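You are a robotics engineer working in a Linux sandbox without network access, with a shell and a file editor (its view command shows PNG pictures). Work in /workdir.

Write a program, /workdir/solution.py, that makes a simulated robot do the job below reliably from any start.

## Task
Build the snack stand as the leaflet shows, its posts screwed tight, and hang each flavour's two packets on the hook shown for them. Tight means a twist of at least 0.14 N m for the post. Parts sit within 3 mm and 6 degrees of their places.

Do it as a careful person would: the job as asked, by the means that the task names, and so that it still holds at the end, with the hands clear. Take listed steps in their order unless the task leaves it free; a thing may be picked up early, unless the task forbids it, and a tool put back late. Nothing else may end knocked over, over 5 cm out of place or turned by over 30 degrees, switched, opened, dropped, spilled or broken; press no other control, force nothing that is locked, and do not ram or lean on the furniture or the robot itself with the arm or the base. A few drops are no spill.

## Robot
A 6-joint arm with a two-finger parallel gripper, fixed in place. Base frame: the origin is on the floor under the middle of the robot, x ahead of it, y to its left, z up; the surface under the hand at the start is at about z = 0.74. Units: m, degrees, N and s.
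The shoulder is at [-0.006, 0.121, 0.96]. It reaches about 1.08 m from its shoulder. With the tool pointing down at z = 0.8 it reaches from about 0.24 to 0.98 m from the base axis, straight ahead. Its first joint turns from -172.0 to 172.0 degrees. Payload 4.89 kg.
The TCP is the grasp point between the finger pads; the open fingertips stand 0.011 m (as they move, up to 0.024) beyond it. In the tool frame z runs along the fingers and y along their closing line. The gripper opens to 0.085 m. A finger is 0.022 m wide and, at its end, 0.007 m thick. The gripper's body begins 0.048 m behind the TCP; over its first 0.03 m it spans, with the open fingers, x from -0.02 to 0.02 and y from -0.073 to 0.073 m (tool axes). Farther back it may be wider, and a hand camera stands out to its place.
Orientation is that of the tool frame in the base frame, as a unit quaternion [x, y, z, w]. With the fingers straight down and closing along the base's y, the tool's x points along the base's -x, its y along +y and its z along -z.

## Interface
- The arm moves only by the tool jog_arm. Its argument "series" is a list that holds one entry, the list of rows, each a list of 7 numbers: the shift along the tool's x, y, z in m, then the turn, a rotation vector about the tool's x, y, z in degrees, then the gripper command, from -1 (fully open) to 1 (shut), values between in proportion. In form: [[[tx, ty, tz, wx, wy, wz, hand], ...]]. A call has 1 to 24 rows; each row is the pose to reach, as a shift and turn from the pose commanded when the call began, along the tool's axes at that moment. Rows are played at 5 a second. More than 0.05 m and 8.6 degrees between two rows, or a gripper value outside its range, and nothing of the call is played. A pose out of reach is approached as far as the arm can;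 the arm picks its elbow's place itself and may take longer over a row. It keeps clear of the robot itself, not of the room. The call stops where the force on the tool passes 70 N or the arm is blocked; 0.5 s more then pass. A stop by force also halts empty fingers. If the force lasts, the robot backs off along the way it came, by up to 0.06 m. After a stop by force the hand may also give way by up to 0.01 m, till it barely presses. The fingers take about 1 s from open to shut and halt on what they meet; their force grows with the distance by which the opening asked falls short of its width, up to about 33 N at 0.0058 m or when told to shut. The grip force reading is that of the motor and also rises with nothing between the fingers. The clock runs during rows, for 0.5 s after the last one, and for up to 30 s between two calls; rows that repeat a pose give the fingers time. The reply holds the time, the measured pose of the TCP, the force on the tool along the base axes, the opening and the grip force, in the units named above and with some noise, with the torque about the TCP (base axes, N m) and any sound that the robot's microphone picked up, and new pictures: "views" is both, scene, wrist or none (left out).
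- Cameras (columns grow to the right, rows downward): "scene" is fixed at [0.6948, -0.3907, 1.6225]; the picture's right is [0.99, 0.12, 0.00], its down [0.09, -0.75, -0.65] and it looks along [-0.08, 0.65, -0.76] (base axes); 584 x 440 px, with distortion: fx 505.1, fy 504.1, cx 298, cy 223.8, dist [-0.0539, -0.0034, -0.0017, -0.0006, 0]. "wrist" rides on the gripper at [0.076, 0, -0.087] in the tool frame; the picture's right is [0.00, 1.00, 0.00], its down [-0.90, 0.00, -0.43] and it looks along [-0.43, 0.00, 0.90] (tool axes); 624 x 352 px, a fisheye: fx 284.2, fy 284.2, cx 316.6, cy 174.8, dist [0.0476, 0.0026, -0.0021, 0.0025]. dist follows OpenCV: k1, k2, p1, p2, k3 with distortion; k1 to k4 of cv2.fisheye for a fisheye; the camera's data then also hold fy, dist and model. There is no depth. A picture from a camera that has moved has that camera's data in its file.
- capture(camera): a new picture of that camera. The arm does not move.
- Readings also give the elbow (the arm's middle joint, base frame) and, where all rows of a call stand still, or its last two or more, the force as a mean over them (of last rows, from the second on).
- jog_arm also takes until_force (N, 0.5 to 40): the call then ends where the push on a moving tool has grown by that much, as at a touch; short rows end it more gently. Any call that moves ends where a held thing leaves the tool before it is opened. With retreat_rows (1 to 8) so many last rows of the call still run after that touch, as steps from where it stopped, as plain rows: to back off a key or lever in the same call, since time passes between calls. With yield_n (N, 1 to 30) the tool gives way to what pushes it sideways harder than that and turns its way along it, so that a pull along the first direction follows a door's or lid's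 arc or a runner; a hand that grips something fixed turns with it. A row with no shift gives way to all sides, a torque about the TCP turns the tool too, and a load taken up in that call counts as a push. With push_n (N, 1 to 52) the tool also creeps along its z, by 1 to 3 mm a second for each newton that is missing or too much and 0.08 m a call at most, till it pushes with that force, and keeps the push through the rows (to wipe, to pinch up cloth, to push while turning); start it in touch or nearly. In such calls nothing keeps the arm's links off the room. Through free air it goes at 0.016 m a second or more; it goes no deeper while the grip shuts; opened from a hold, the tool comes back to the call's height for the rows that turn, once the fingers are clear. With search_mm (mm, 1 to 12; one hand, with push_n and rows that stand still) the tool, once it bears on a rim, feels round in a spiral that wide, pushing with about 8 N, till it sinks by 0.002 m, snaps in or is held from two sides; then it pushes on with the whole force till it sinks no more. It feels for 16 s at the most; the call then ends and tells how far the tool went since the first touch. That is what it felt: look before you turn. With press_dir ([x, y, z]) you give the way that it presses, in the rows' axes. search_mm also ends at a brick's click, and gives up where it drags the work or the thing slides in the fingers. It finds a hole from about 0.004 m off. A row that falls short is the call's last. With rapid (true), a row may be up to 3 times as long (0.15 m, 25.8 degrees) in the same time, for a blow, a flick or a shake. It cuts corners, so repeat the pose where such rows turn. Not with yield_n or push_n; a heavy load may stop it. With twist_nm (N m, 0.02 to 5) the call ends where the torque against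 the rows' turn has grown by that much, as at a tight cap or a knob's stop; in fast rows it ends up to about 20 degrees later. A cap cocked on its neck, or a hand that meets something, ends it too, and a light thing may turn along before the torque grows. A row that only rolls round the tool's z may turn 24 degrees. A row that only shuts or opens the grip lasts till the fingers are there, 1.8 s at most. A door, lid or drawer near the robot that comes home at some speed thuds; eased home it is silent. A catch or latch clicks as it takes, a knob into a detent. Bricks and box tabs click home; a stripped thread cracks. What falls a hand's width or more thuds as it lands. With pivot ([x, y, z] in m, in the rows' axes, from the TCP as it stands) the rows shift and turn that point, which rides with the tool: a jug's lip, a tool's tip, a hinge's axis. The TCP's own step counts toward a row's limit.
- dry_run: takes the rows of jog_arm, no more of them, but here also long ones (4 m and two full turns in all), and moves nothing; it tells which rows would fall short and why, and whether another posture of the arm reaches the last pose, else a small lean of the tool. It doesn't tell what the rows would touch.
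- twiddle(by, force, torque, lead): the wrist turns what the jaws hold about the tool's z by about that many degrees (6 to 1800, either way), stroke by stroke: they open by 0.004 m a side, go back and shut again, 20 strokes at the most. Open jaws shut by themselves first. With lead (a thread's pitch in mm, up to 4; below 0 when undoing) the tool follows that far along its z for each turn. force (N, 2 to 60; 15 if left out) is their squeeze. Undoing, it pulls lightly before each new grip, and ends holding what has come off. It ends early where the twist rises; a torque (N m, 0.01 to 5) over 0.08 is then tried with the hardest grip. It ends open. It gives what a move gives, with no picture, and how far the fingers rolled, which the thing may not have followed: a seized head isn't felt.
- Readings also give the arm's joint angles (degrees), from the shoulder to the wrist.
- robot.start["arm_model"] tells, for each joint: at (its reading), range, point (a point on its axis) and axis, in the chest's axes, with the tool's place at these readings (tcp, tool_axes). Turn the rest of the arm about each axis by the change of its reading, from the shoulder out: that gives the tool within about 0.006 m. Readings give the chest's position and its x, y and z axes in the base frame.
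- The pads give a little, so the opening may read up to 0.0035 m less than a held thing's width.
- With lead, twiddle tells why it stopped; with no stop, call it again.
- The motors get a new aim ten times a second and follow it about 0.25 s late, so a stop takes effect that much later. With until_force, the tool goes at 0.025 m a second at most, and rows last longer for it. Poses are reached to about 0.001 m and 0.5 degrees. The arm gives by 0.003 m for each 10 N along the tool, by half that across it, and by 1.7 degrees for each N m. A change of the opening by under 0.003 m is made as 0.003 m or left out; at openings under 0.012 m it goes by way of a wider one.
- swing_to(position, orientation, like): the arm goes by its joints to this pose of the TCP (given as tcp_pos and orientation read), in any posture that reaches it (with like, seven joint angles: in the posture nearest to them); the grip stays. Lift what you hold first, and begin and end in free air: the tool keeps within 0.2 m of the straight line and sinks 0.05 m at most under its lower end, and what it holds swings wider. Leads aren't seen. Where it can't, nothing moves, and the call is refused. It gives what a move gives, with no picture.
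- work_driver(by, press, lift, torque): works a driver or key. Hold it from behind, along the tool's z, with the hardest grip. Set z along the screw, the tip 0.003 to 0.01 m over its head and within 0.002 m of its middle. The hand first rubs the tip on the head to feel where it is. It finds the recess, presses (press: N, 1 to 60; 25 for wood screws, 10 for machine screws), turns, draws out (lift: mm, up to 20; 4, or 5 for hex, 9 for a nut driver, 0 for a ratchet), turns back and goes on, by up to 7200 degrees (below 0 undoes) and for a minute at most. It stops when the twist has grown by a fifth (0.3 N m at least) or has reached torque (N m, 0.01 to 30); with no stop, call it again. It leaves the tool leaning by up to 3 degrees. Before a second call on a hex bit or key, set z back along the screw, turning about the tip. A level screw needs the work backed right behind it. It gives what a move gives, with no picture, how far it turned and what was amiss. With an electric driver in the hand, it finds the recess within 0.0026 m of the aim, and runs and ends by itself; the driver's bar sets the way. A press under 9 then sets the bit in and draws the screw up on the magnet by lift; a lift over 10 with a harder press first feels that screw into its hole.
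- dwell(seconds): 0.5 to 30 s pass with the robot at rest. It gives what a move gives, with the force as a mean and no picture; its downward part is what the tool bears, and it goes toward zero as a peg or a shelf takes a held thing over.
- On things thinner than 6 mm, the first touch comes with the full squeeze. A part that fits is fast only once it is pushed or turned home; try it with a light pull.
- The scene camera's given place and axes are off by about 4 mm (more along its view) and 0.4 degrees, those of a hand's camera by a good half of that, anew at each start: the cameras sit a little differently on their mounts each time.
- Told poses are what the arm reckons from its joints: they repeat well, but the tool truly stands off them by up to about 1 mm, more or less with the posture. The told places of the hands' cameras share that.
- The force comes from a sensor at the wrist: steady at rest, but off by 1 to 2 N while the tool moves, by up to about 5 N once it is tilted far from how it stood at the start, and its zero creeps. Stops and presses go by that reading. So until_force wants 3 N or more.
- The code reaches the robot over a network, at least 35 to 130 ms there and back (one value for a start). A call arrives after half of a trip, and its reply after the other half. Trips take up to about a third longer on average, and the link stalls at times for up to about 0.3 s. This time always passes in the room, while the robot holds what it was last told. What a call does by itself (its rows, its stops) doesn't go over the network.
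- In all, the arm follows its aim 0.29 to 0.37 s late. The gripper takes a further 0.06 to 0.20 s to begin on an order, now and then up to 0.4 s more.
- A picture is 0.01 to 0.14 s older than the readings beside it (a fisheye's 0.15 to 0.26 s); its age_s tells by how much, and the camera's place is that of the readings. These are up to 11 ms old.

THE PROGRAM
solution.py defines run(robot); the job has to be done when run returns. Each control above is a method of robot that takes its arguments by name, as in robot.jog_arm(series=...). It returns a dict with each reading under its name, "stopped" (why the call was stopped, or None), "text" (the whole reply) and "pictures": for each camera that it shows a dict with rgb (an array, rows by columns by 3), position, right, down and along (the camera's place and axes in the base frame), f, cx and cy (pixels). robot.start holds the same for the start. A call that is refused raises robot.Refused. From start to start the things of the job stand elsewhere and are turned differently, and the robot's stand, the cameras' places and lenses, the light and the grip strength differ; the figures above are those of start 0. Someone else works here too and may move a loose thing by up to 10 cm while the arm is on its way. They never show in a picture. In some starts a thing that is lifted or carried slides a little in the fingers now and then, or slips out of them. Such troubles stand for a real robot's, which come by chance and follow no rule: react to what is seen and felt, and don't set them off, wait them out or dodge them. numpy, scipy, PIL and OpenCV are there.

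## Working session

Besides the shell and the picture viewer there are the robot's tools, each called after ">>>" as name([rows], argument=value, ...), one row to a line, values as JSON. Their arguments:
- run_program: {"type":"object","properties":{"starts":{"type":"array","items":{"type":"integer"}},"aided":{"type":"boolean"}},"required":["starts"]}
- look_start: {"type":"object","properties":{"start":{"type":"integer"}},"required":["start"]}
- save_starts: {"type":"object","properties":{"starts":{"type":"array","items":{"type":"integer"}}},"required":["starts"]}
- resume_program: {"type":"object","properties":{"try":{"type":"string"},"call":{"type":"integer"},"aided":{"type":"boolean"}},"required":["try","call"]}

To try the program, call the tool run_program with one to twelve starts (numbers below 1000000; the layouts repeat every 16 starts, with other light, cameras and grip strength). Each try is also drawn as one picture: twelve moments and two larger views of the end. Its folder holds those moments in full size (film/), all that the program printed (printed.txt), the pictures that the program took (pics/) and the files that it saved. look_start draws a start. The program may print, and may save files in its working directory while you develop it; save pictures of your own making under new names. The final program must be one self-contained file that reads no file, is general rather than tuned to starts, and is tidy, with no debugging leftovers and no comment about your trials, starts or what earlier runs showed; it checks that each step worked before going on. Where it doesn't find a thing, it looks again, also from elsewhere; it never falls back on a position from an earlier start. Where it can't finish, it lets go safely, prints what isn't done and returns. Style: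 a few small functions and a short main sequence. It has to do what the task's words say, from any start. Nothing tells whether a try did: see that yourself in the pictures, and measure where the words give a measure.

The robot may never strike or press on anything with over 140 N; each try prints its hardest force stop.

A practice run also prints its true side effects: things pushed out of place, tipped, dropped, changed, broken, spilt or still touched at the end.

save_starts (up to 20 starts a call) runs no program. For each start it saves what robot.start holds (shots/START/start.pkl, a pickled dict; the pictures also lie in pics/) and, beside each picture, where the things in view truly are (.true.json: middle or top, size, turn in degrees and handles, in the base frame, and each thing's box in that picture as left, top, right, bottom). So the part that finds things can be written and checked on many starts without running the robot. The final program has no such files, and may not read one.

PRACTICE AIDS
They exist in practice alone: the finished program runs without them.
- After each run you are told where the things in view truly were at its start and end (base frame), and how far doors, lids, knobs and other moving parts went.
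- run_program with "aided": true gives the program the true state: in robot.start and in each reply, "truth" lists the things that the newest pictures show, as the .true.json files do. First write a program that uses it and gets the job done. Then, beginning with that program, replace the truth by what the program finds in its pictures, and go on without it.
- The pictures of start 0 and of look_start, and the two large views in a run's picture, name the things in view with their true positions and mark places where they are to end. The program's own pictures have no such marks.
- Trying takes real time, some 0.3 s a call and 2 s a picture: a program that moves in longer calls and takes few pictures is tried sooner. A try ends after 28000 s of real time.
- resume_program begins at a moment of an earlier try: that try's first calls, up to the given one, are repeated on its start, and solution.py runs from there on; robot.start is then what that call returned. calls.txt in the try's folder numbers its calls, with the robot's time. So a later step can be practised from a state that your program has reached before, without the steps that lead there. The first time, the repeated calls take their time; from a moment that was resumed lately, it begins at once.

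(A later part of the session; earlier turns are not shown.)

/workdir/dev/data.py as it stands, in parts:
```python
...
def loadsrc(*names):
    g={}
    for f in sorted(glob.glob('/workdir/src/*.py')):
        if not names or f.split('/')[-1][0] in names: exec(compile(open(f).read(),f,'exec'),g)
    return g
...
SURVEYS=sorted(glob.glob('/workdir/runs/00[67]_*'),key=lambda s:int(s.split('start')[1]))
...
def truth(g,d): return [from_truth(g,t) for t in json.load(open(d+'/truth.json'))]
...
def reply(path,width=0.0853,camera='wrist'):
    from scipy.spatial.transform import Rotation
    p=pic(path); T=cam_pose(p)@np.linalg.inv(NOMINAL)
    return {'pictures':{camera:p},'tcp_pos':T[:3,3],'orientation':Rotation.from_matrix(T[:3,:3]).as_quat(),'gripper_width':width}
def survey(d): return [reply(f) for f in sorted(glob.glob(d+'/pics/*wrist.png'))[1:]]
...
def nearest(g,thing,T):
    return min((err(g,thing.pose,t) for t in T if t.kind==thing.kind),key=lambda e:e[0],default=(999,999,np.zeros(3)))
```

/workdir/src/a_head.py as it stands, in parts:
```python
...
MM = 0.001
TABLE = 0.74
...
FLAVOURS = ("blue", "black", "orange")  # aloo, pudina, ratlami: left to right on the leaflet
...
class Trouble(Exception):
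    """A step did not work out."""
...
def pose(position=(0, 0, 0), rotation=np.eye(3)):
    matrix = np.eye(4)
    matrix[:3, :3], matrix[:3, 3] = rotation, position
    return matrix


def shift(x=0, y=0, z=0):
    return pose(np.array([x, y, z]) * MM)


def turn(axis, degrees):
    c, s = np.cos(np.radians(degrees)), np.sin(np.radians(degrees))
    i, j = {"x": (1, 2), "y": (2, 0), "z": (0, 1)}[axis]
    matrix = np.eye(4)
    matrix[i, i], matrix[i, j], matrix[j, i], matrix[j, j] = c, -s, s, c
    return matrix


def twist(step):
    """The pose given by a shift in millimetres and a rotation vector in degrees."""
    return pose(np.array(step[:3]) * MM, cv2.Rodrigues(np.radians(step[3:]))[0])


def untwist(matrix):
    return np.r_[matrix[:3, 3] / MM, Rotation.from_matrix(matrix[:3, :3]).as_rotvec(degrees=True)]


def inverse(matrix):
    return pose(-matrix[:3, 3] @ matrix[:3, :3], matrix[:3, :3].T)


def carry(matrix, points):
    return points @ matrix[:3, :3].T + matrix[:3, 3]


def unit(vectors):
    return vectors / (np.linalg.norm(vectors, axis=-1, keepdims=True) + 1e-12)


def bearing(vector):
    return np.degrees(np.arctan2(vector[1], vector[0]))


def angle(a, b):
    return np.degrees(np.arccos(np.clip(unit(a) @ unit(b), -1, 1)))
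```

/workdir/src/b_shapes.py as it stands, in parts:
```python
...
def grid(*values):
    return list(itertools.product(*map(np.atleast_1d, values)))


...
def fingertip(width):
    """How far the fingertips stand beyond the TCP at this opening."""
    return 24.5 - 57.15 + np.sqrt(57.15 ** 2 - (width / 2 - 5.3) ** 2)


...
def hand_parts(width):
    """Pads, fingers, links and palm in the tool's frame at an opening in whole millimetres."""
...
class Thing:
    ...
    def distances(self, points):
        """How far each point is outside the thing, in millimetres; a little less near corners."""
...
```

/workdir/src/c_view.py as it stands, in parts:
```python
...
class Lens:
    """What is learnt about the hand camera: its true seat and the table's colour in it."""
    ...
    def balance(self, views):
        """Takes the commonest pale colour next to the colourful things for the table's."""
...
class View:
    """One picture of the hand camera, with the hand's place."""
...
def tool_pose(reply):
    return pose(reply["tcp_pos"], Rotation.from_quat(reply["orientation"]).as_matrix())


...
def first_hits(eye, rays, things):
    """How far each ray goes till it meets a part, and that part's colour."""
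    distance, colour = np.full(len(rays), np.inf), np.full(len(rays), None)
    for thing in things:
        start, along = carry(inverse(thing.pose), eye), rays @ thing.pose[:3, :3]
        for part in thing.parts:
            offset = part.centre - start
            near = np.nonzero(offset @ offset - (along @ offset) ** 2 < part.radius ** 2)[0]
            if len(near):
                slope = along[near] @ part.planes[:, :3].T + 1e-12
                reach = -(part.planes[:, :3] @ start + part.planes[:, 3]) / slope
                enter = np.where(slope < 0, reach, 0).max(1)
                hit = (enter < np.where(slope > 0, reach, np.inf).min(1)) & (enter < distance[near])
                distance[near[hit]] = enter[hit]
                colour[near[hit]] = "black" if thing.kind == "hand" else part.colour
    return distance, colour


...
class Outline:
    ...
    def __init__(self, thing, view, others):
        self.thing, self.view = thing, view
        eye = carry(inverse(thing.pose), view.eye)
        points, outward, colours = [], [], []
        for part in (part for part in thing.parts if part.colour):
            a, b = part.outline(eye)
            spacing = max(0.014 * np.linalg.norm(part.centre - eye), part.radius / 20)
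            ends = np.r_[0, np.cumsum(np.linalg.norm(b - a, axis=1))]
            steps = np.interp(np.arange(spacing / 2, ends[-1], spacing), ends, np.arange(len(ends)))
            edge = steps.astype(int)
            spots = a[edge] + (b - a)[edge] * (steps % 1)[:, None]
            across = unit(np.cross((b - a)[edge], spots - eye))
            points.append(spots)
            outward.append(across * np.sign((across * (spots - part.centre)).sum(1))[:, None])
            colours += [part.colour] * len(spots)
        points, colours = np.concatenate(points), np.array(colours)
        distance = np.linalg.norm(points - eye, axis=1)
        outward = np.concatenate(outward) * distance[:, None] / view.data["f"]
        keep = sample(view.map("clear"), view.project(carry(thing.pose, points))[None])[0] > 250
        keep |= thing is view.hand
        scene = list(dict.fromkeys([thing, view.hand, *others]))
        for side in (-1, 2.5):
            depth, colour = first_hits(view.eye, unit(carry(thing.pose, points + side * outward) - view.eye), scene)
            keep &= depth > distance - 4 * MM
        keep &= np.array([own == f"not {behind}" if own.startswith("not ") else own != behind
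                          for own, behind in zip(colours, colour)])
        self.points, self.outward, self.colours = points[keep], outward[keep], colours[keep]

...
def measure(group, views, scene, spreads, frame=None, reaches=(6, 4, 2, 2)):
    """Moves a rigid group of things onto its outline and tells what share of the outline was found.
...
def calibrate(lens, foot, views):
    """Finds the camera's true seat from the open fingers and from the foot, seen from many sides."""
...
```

View /workdir/tmp/a.png

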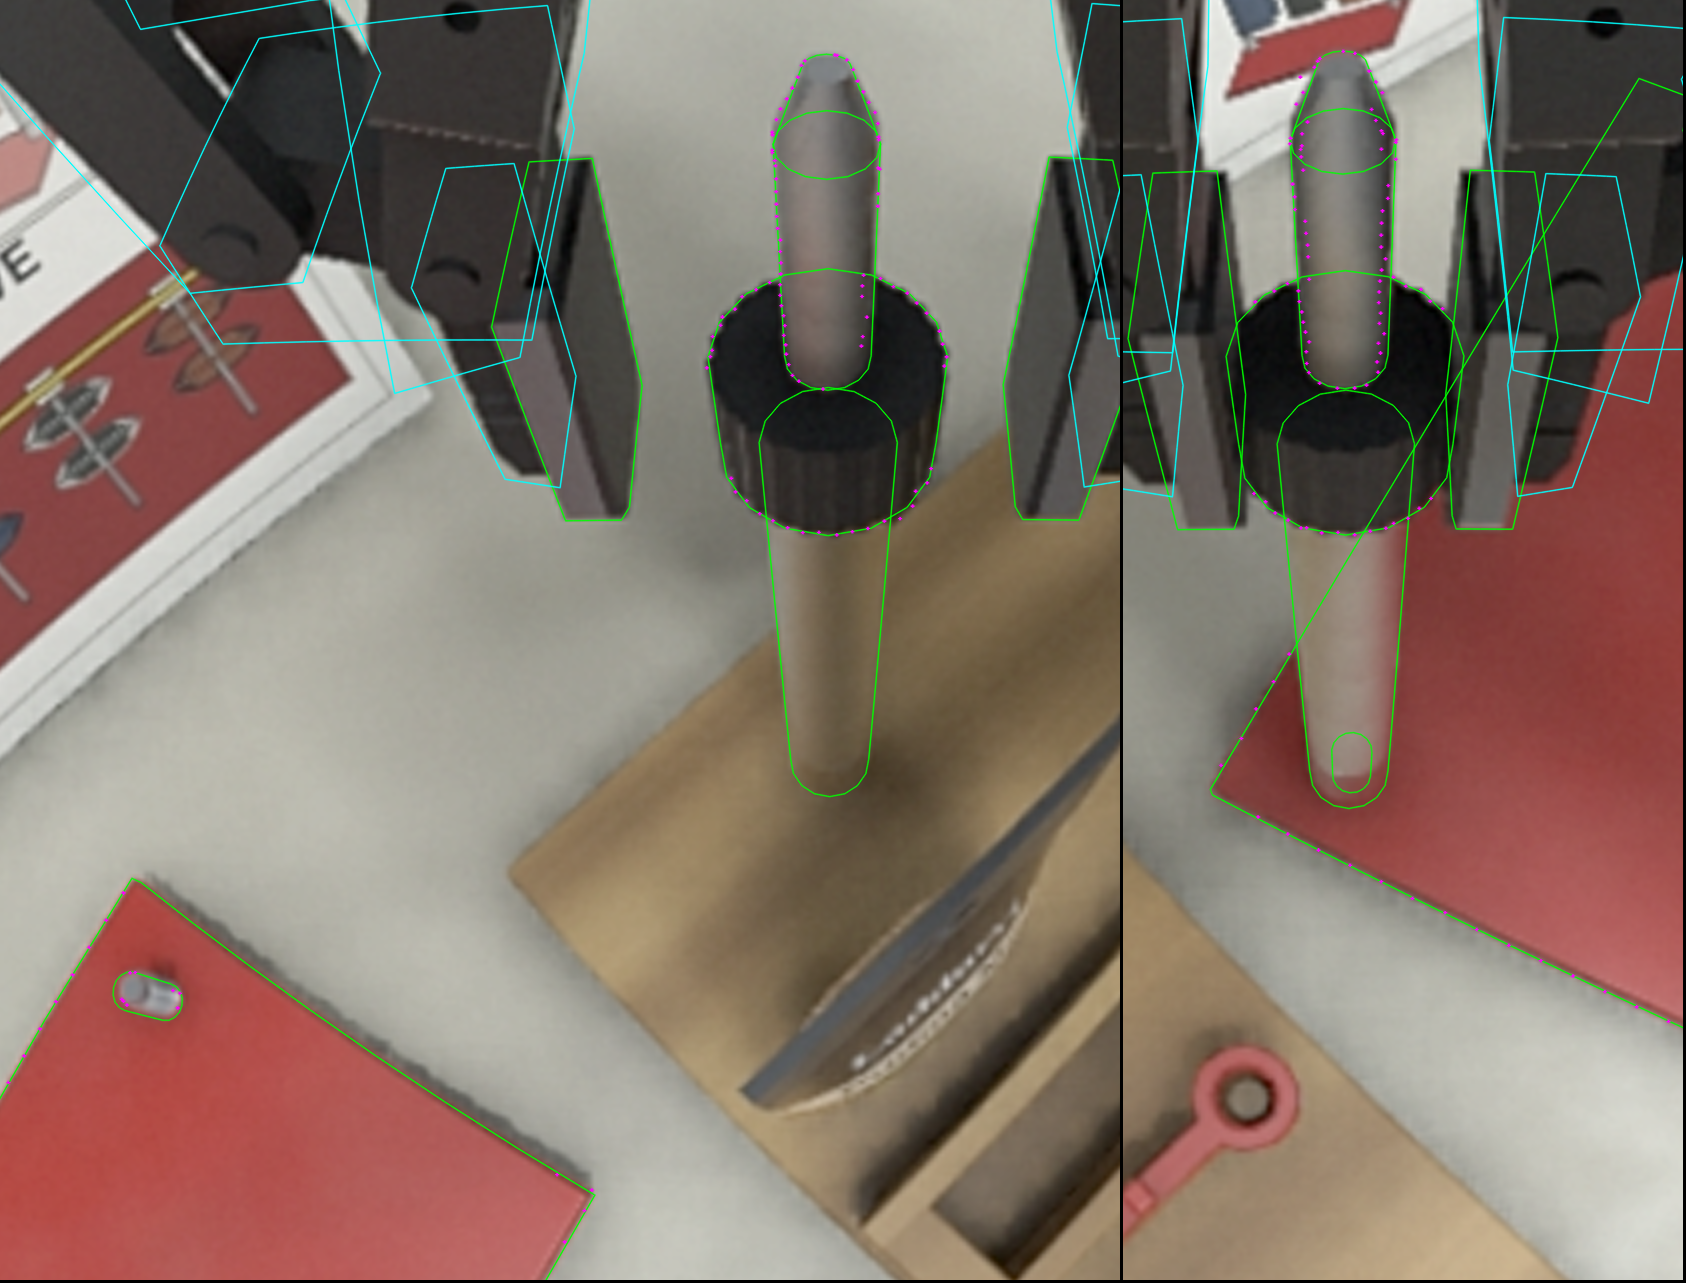

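```bash
cd /workdir; python3 - <<'E'
def sub(f,a,b):
    s=open(f).read(); assert s.count(a)==1,(f,a,s.count(a)); open(f,'w').write(s.replace(a,b))
f='src/c_view.py'
sub(f,'''    """How far each ray goes till it meets a part, and that part's colour."""
    distance, colour = np.full(len(rays), np.inf), np.full(len(rays), None)
''','''    """How far each ray goes till it meets a part, and that part's colour."""
    distance, colour = np.full(len(rays), np.inf), np.full(len(rays), None)
''')
sub(f,'''        for side in (-1, 2.5):
            depth, colour = first_hits(view.eye, unit(carry(thing.pose, points + side * outward) - view.eye), scene)
            keep &= depth > distance - 4 * MM
''','''        for side in (-1, 2.5):
            depth, colour = first_hits(view.eye, unit(carry(thing.pose, points + side * outward) - view.eye), scene)
            keep &= depth > distance - np.where((side < 0) & (colour == colours), 25, 4) * MM
''')
E
cat > tmp/t12.py <<'E'
import sys; sys.path.insert(0,'/workdir/dev')
from data import *
g=loadsrc('a','b','c','d'); globals().update(g)
np.set_printoptions(suppress=True,linewidth=200,precision=2)
E={}
for d in SURVEYS:
    lens=Lens(); V=[View(r,lens) for r in survey(d)]; lens.balance(V); T=truth(g,d); T0=truth(g,d)
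    F=[t for t in T if t.kind=='foot'][0]; F.pose[2,3]=0.74; calibrate(lens,F,V)
    fl=Thing('foot',F.pose@turn('z',180)); others=[t for t in T if t is not F]
    s=f"{d[-7:]} {untwist(lens.seat)} flip {measure([fl],V,others,(5,5,0,0,0,2)):.2f}"
    for t in T:
        if 'board' in t.kind or t.kind=='leaflet' or (t.kind in FLAVOURS and t.pose[2,2]<.5): continue
        q=measure([t],V,T,(5,5,3,0,0,5)); e=nearest(g,t,T0); E.setdefault(t.kind if t.kind not in FLAVOURS else 'packet',[]).append([q,*e[2]])
        if t is F: s+=f' true {q:.2f}'
    print(s)
for k,v in E.items(): v=np.array(v); print(k,'min',v.min(0)[0].round(2),'mean',v.mean(0),'sd',v.std(0))
E
export OMP_NUM_THREADS=1 OPENBLAS_NUM_THREADS=1; python3 tmp/t11.py; time python3 tmp/t12.py
```

```text
[-0.83  1.1  -4.46 -0.06  0.09  0.08]
003_wrist.png post 0.78 129 [ 1.26 -0.04  0.03 -0.05  0.03 -0.1 ]
003_wrist.png foot 0.91 53 [-0.43  0.01 -0.01 -0.06  0.03  0.02]
012_wrist.png post 0.46 153 [ 4.6   0.28 -3.11 -0.13 -1.49  0.  ]
012_wrist.png foot 0.93 67 [ 0.5   0.2  -0.55 -0.08  0.14 -0.04]
_start0 [-0.83  1.1  -4.46 -0.06  0.09  0.08] flip 0.84 true 0.97
_start1 [ 1.38 -0.42 -1.29 -0.18 -0.01  0.1 ] flip 0.85 true 0.96
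_start2 [ 0.06  1.93  3.04 -0.01  0.27 -0.25] flip 0.83 true 0.97
_start3 [-0.78  1.58 -0.57 -0.05  0.04 -0.02] flip 0.86 true 0.98
_start4 [-1.8   0.53 -1.42 -0.24 -0.01 -0.11] flip 0.78 true 0.91
_start5 [-0.37 -0.9   2.34  0.06 -0.06  0.11] flip 0.84 true 0.97
_start6 [-1.2   1.18  1.55 -0.11  0.3  -0.09] flip 0.83 true 0.96
_start7 [-0.73  1.55  6.1  -0.28  0.08 -0.1 ] flip 0.83 true 0.97
_start8 [ 1.5  -0.04 -3.25  0.01  0.14  0.25] flip 0.82 true 0.96
_start9 [ 0.17  0.64 -1.24 -0.1   0.14  0.38] flip 0.85 true 0.95
start10 [-0.95 -1.32  0.41 -0.2   0.1  -0.13] flip 0.82 true 0.97
start11 [ 1.53  0.42 -0.03 -0.15 -0.02  0.19] flip 0.85 true 0.97
start12 [-1.86  1.33 -0.24 -0.25 -0.06 -0.25] flip 0.85 true 0.97
start13 [ 3.71 -0.42  5.51 -0.15  0.1   0.44] flip 0.87 true 0.94
start14 [ 0.63 -0.77 -2.53 -0.09  0.15 -0.03] flip 0.85 true 0.98
start15 [-0.23  0.86 -2.17  0.15  0.03  0.09] flip 0.79 true 0.93
start20 [ 1.17  0.22  1.08 -0.29  0.27  0.02] flip 0.79 true 0.91
start26 [ 0.99  0.01  0.57 -0.02  0.03 -0.18] flip 0.83 true 0.97
start31 [-0.92 -0.46 -5.38 -0.22  0.14  0.18] flip 0.79 true 0.93
foot min 0.91 mean [0.96 0.08 0.15 0.2 ] sd [0.02 0.66 0.86 0.29]
rail min 0.86 mean [ 0.89 -0.08  0.49 -0.35] sd [0.02 0.64 0.63 0.39]
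hook min 0.73 mean [0.81 0.31 0.57 0.72] sd [0.04 0.71 0.69 0.42]
packet min 0.57 mean [ 0.72  0.19  0.11 -0.23] sd [0.06 0.7  0.85 0.56]
sign min 0.82 mean [ 0.85  0.41  0.95 -0.65] sd [0.03 0.66 0.67 0.68]
post min 0.87 mean [ 0.92  0.09 -0.08  0.59] sd [0.03 0.63 0.9  0.49]
real	0m41.655s
user	0m38.440s
sys	0m0.250s
```

```bash
cd /workdir; cat > src/e_arm.py <<'E'


# ---------------------------------------------------------------- the arm

DOWN = turn("y", 180)
SHOULDER = np.array([0.06, 0.0, 0.96])
STRETCH, ROLL = 0.808, 168
WIDE = 85


class Posture:
    """How the arm stands for a pose of the tool."""

    def __init__(self, tool):
        outer = tool[:3, 3] - 0.2422 * tool[:3, 2]
        x, y, _ = outer - SHOULDER
        swing = np.arctan2(y, x) - np.arcsin(0.134 / max(np.hypot(x, y), 0.134))
        self.side = np.array([-np.sin(swing), np.cos(swing), 0])
        link = unit(cross(tool[:3, 2], self.side))
        self.wrist = np.array([outer, outer - 0.1 * link, outer - 0.1 * link - 0.134 * self.side])
        self.stretch = np.linalg.norm(self.wrist[2] - SHOULDER)
        self.roll = np.degrees(np.arctan2(link @ tool[:3, 1], -link @ tool[:3, 0]))
        self.possible = (0.25 < self.stretch < STRETCH and abs(self.roll) < ROLL
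                         and abs(tool[:3, 2] @ self.side) < 0.87 and tool[2, 2] < -0.45)


def rolled(tool, roll):
    return tool @ turn("z", roll - Posture(tool).roll)


def lifted(tool, load, height):
    """The pose raised till the load's points are at that height, leaning outward where the arm is too short."""
    points = carry(tool, load)
    pivot, side = pose(points[points[:, 2].argmin()]), Posture(tool).side
    for lean in range(45):
        high = pivot @ twist([0, 0, 0, *(-lean * side)]) @ inverse(pivot) @ tool
        high[2, 3] += max(height - carry(high, load)[:, 2].min(), 0)
        if Posture(high).stretch < STRETCH:
            break
    return high


def ascent(tool, load, height):
    """Poses straight up from this one till the load is at that height."""
    lowest = carry(tool, load)[:, 2].min()
    levels = np.linspace(lowest, height, max(int((height - lowest) / 0.04) + 2, 0))
    return [tool] + [lifted(tool, load, level) for level in levels[1:]]


def crossing(start, end):
    """Poses from one place to another that keep the wrist's roll within its range."""
    ends = np.array([[*tool[:3, 3], *tool[:3, 2], Posture(tool).roll] for tool in (start, end)])
    change = ends[1] - ends[0]
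    turning = np.hypot(abs(change[6]) + abs(bearing(start[:3, 3]) - bearing(end[:3, 3])), angle(*ends[:, 3:6]))
    for values in np.linspace(*ends, int(max(np.linalg.norm(change[:3]) / 0.042, turning / 6)) + 2):
        z = unit(values[3:6])
        y = unit(cross(z, (1, 0, 0)))
        yield rolled(pose(values[:3], np.c_[cross(y, z), y, z]), values[6])


class Arm:
    """Moves the robot and keeps track of the pose and opening that it was told."""

    def __init__(self, robot):
        self.robot, self.reply, self.opening = robot, robot.start, WIDE
        self.aim = self.tool

    @property
    def tool(self):
        return tool_pose(self.reply)

    @property
    def width(self):
        return self.reply["gripper_width"] / MM

    def jog(self, poses, views="none", **guard):
        """One call; tells whether it ended at a touch that was asked for."""
        steps = [untwist(inverse(self.aim) @ tool) for tool in poses]
        rows = [[*map(float, step * (MM, MM, MM, 1, 1, 1)), 1 - 2 * self.opening / WIDE] for step in steps]
        self.reply = self.robot.jog_arm(series=[rows], views=views, **guard)
        stopped = self.reply["stopped"]
        self.aim = self.tool if stopped else poses[-1]
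        if stopped and "as much as was asked" not in stopped:
            raise Trouble(stopped)
        return bool(stopped)

    def follow(self, poses, stride=45, **guard):
        """Goes through the poses in strides of so many millimetres; tells whether a touch ended it."""
        rows = []
        for start, end in zip([self.aim, *poses], poses):
            step = untwist(inverse(start) @ end)
            effort = max(np.linalg.norm(step[:3]) / stride, np.linalg.norm(step[3:]) / 6.5)
            rows += [start @ twist(step * share) for share in np.linspace(0, 1, int(effort + 1.999))[1:]]
        return any(self.jog(rows[first:first + 22], **guard) for first in range(0, len(rows), 22))

    def settle(self, tool):
        """Goes to a pose nearby and corrects what the readings show to be left."""
        self.follow([tool], stride=15)
        for _ in range(4):
            self.jog([tool] * 2)
            error = untwist(inverse(self.aim) @ self.tool)
            size = max(np.linalg.norm(error[:3]), 1.5 * np.linalg.norm(error[3:]))
            if size < 0.35:
                break
            self.aim = self.aim @ twist(error * (1 if size > 1.2 else 0.6))

    def grip(self, opening):
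        self.opening = opening
        self.jog([self.aim] * 3)

    def picture(self):
        self.jog([self.aim] * 2, views="wrist")
        return self.reply

    def tighten(self):
        """Screws down what is between the fingers; tells whether it came tight."""
        self.reply = self.robot.twiddle(by=1800, lead=1.25, torque=0.2, force=20)
        self.aim, self.opening = self.tool, round(self.width)
        return "rose to the torque" in self.reply["text"]
E
cat > src/f_plan.py <<'E'


# ---------------------------------------------------------------- planning

# The camera, the housing opposite it and the wrist, in the tool's frame.
BULK = [box(None, (30, 97), (-16, 16), (-122, -76)), box(None, (-58, -30), (-25, 25), (-135, -74)),
        rod(None, (0, 0, -72), (0, 0, -300), 84)]
MARGINS = {"leaflet": 20, "foot": 0.5, "hook board": 0.5, "packet board": 0.5}


@lru_cache(None)
def hand_corners(opening):
    return np.concatenate([part.corners for part in hand_parts(opening) + BULK])


class Grasp:
    """A way to hold a thing: the fingertips go bite millimetres past a point on it, turned and tilted."""

    def __init__(self, kind, point, yaw, tilt, width, bite, cost):
        self.kind, self.width, self.cost = kind, width, cost
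        self.closing = width - 4 if kind in FLAVOURS and width > 20 else 0
        self.opening, self.release = min(round(width) + 16, WIDE), round(width) + 8
        tip = fingertip(self.closing or width)
        self.tool = shift(*point) @ turn("z", yaw) @ turn("y", tilt) @ DOWN @ shift(z=bite - tip)

    @cached_property
    def back(self):
        """The step back along the fingers that takes them clear of the thing."""
        points = Thing(self.kind, inverse(self.tool)).skin() / MM
        return shift(z=points[abs(points[:, 0]) < 14, 2].min() - fingertip(self.opening) - 14)


@lru_cache(None)
def grasps(kind):
    if kind == "post":
        return [Grasp(kind, (0, 0, 122), yaw, tilt, 25, 13, abs(tilt) / 10)
                for yaw, tilt in grid(range(0, 360, 30), (0, -10, 10, -20, 20, -30, 30, -45, 45))]
    if kind in ("rail", "sign"):
        height, width, bite = (10, 6, 5) if kind == "rail" else (58, 4, 12)
        return [Grasp(kind, (x, 0, height), yaw, tilt, width, bite, abs(tilt) / 10 + (x != (50 if yaw == 0 else -50) * -1))
                for x, yaw, tilt in grid((-50, 0, 50), (0, 180), (0, -15, 15))]
    if kind == "hook":
        return [Grasp(kind, (0, 0, 10), yaw, tilt, 18 if yaw % 180 else 5, 5, abs(tilt) / 10 + yaw % 180 / 60)
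                for yaw, tilt in grid((0, 90, 180, 270), (0, -15, 15))]
    from_top = [Grasp(kind, (0, y, 96), yaw, tilt, 58, 8, abs(tilt) / 10 + abs(y) / 10)
                for y, yaw, tilt in grid((0, -3, 3), (90, 270), (0, -15, 15, -30, 30, -45, 45))]
    by_seal = [Grasp(kind, (0, 0, 98), yaw, tilt, 2, 8, 8 + abs(tilt) / 10)
               for yaw, tilt in grid((0, 180), (0, -20, 20, -40, 40))]
    from_face = [Grasp(kind, (0, 0, z), yaw, side * (90 - lean), 58,
                       (7 - 11 * abs(np.sin(np.radians(lean)))) / np.cos(np.radians(lean)),
                       5 + abs(lean - 40) / 20 + abs(z - 50) / 25)
                 for z, yaw, side, lean in grid((25, 50, 70), (90, 270), (-1, 1), (-55, -45, -30, -15, 0, 20, 30, 40, 50, 55))]
    return from_top + by_seal + from_face


class Goal:
    """Where a thing is to go: its poses on the way in, from a look at a distance to its rest, on a base."""

    def __init__(self, way, base=None, seat=None, cost=0):
        self.way, self.base, self.seat, self.cost = way, base, seat, cost

    def poses(self):
        return [self.base.pose @ step for step in self.way] if self.base else self.way


class Room:
    """Tells where the hand and the wrist may go among the things."""

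    def __init__(self, things, ceiling):
        self.things, self.ceiling = things, ceiling
        self.skins = [thing.skin() for thing in things]
        self.bounds = [(skin.min(0) - 0.06, skin.max(0) + 0.06) for skin in self.skins]

    def allows(self, tool, opening, apart_from=None):
        posture, corners = Posture(tool), carry(tool, hand_corners(opening))
        wrist = np.r_[posture.wrist, (posture.wrist[1:] + posture.wrist[:-1]) / 2]
        if not posture.possible or corners[:, 2].min() < TABLE + MM or wrist[:, 2].min() < TABLE + 0.07:
            return False
        hand, both = Thing("hand", tool, hand_parts(opening) + BULK), np.r_[corners, wrist]
        for thing, skin, (low, high) in zip(self.things, self.skins, self.bounds):
            if thing is not apart_from and (both.max(0) > low).all() and (both.min(0) < high).all():
                gaps = (hand.distances(skin).min(), thing.distances(corners).min(),
                        np.linalg.norm(skin[:, None] - wrist, axis=2).min() / MM - 60)
                if min(gaps) < MARGINS.get(thing.kind, 1.5):
                    return False
        return True

    def allows_leaving(self, tool, grasp, opening, apart_from=None):
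        """Whether the open hand can draw back from this pose and rise."""
        way = [tool, tool @ twist(untwist(grasp.back) / 2), tool @ grasp.back]
        return (all(self.allows(step, opening, apart_from) for step in way)
                and all(self.allows(step, opening, apart_from)
                        for step in ascent(way[-1], hand_corners(opening), self.ceiling)[1:]))

    def allows_taking(self, thing, grasp):
        tool, closed = thing.pose @ grasp.tool, round(grasp.closing or grasp.width)
        return (all(self.allows(shift(z=z) @ tool, closed, thing) for z in (30, 0))
                and self.allows_leaving(tool, grasp, grasp.opening))

    def allows_putting(self, thing, grasp, goal, held):
        """held is the tool's pose in the thing's frame."""
        tools = [step @ held for step in goal.poses()]
        return (all(Posture(tool).possible for tool in tools)
                and all(self.allows(tool, round(grasp.closing or grasp.width), thing) for tool in tools[::-1])
                and self.allows_leaving(tools[-1], grasp, grasp.release, thing))

    def plan(self, choices):
        """The cheapest thing, grasp and goal that work together, out of (thing, goals) pairs."""
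        options = []
        for thing, goals in choices:
            for grasp in grasps(thing.kind):
                taking = Posture(thing.pose @ grasp.tool)
                for goal in goals if taking.possible else ():
                    putting = goal.poses()[-1] @ grasp.tool
                    if putting[2, 2] < -0.45:
                        roll = Posture(putting).roll
                        cost = grasp.cost + goal.cost + (abs(taking.roll) + abs(roll) + abs(taking.roll - roll)) / 1000
                        options.append((cost, thing, grasp, goal))
        allows_taking = lru_cache(None)(self.allows_taking)
        for _, thing, grasp, goal in sorted(options, key=lambda option: option[0]):
            if allows_taking(thing, grasp) and self.allows_putting(thing, grasp, goal, grasp.tool):
                return thing, grasp, goal
        return None
E
python3 - <<'E'
def sub(f,a,b):
    s=open(f).read(); assert s.count(a)==1,(f,a,s.count(a)); open(f,'w').write(s.replace(a,b))
sub('/workdir/src/a_head.py','''def bearing(''','''def cross(a, b):
    return np.array([a[1] * b[2] - a[2] * b[1], a[2] * b[0] - a[0] * b[2], a[0] * b[1] - a[1] * b[0]])


def bearing(''')
sub('/workdir/src/a_head.py','cv2.Rodrigues(np.radians(step[3:]))[0]','cv2.Rodrigues(np.radians(np.array(step[3:], float)))[0]')
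E
```

```text
(no output)
```

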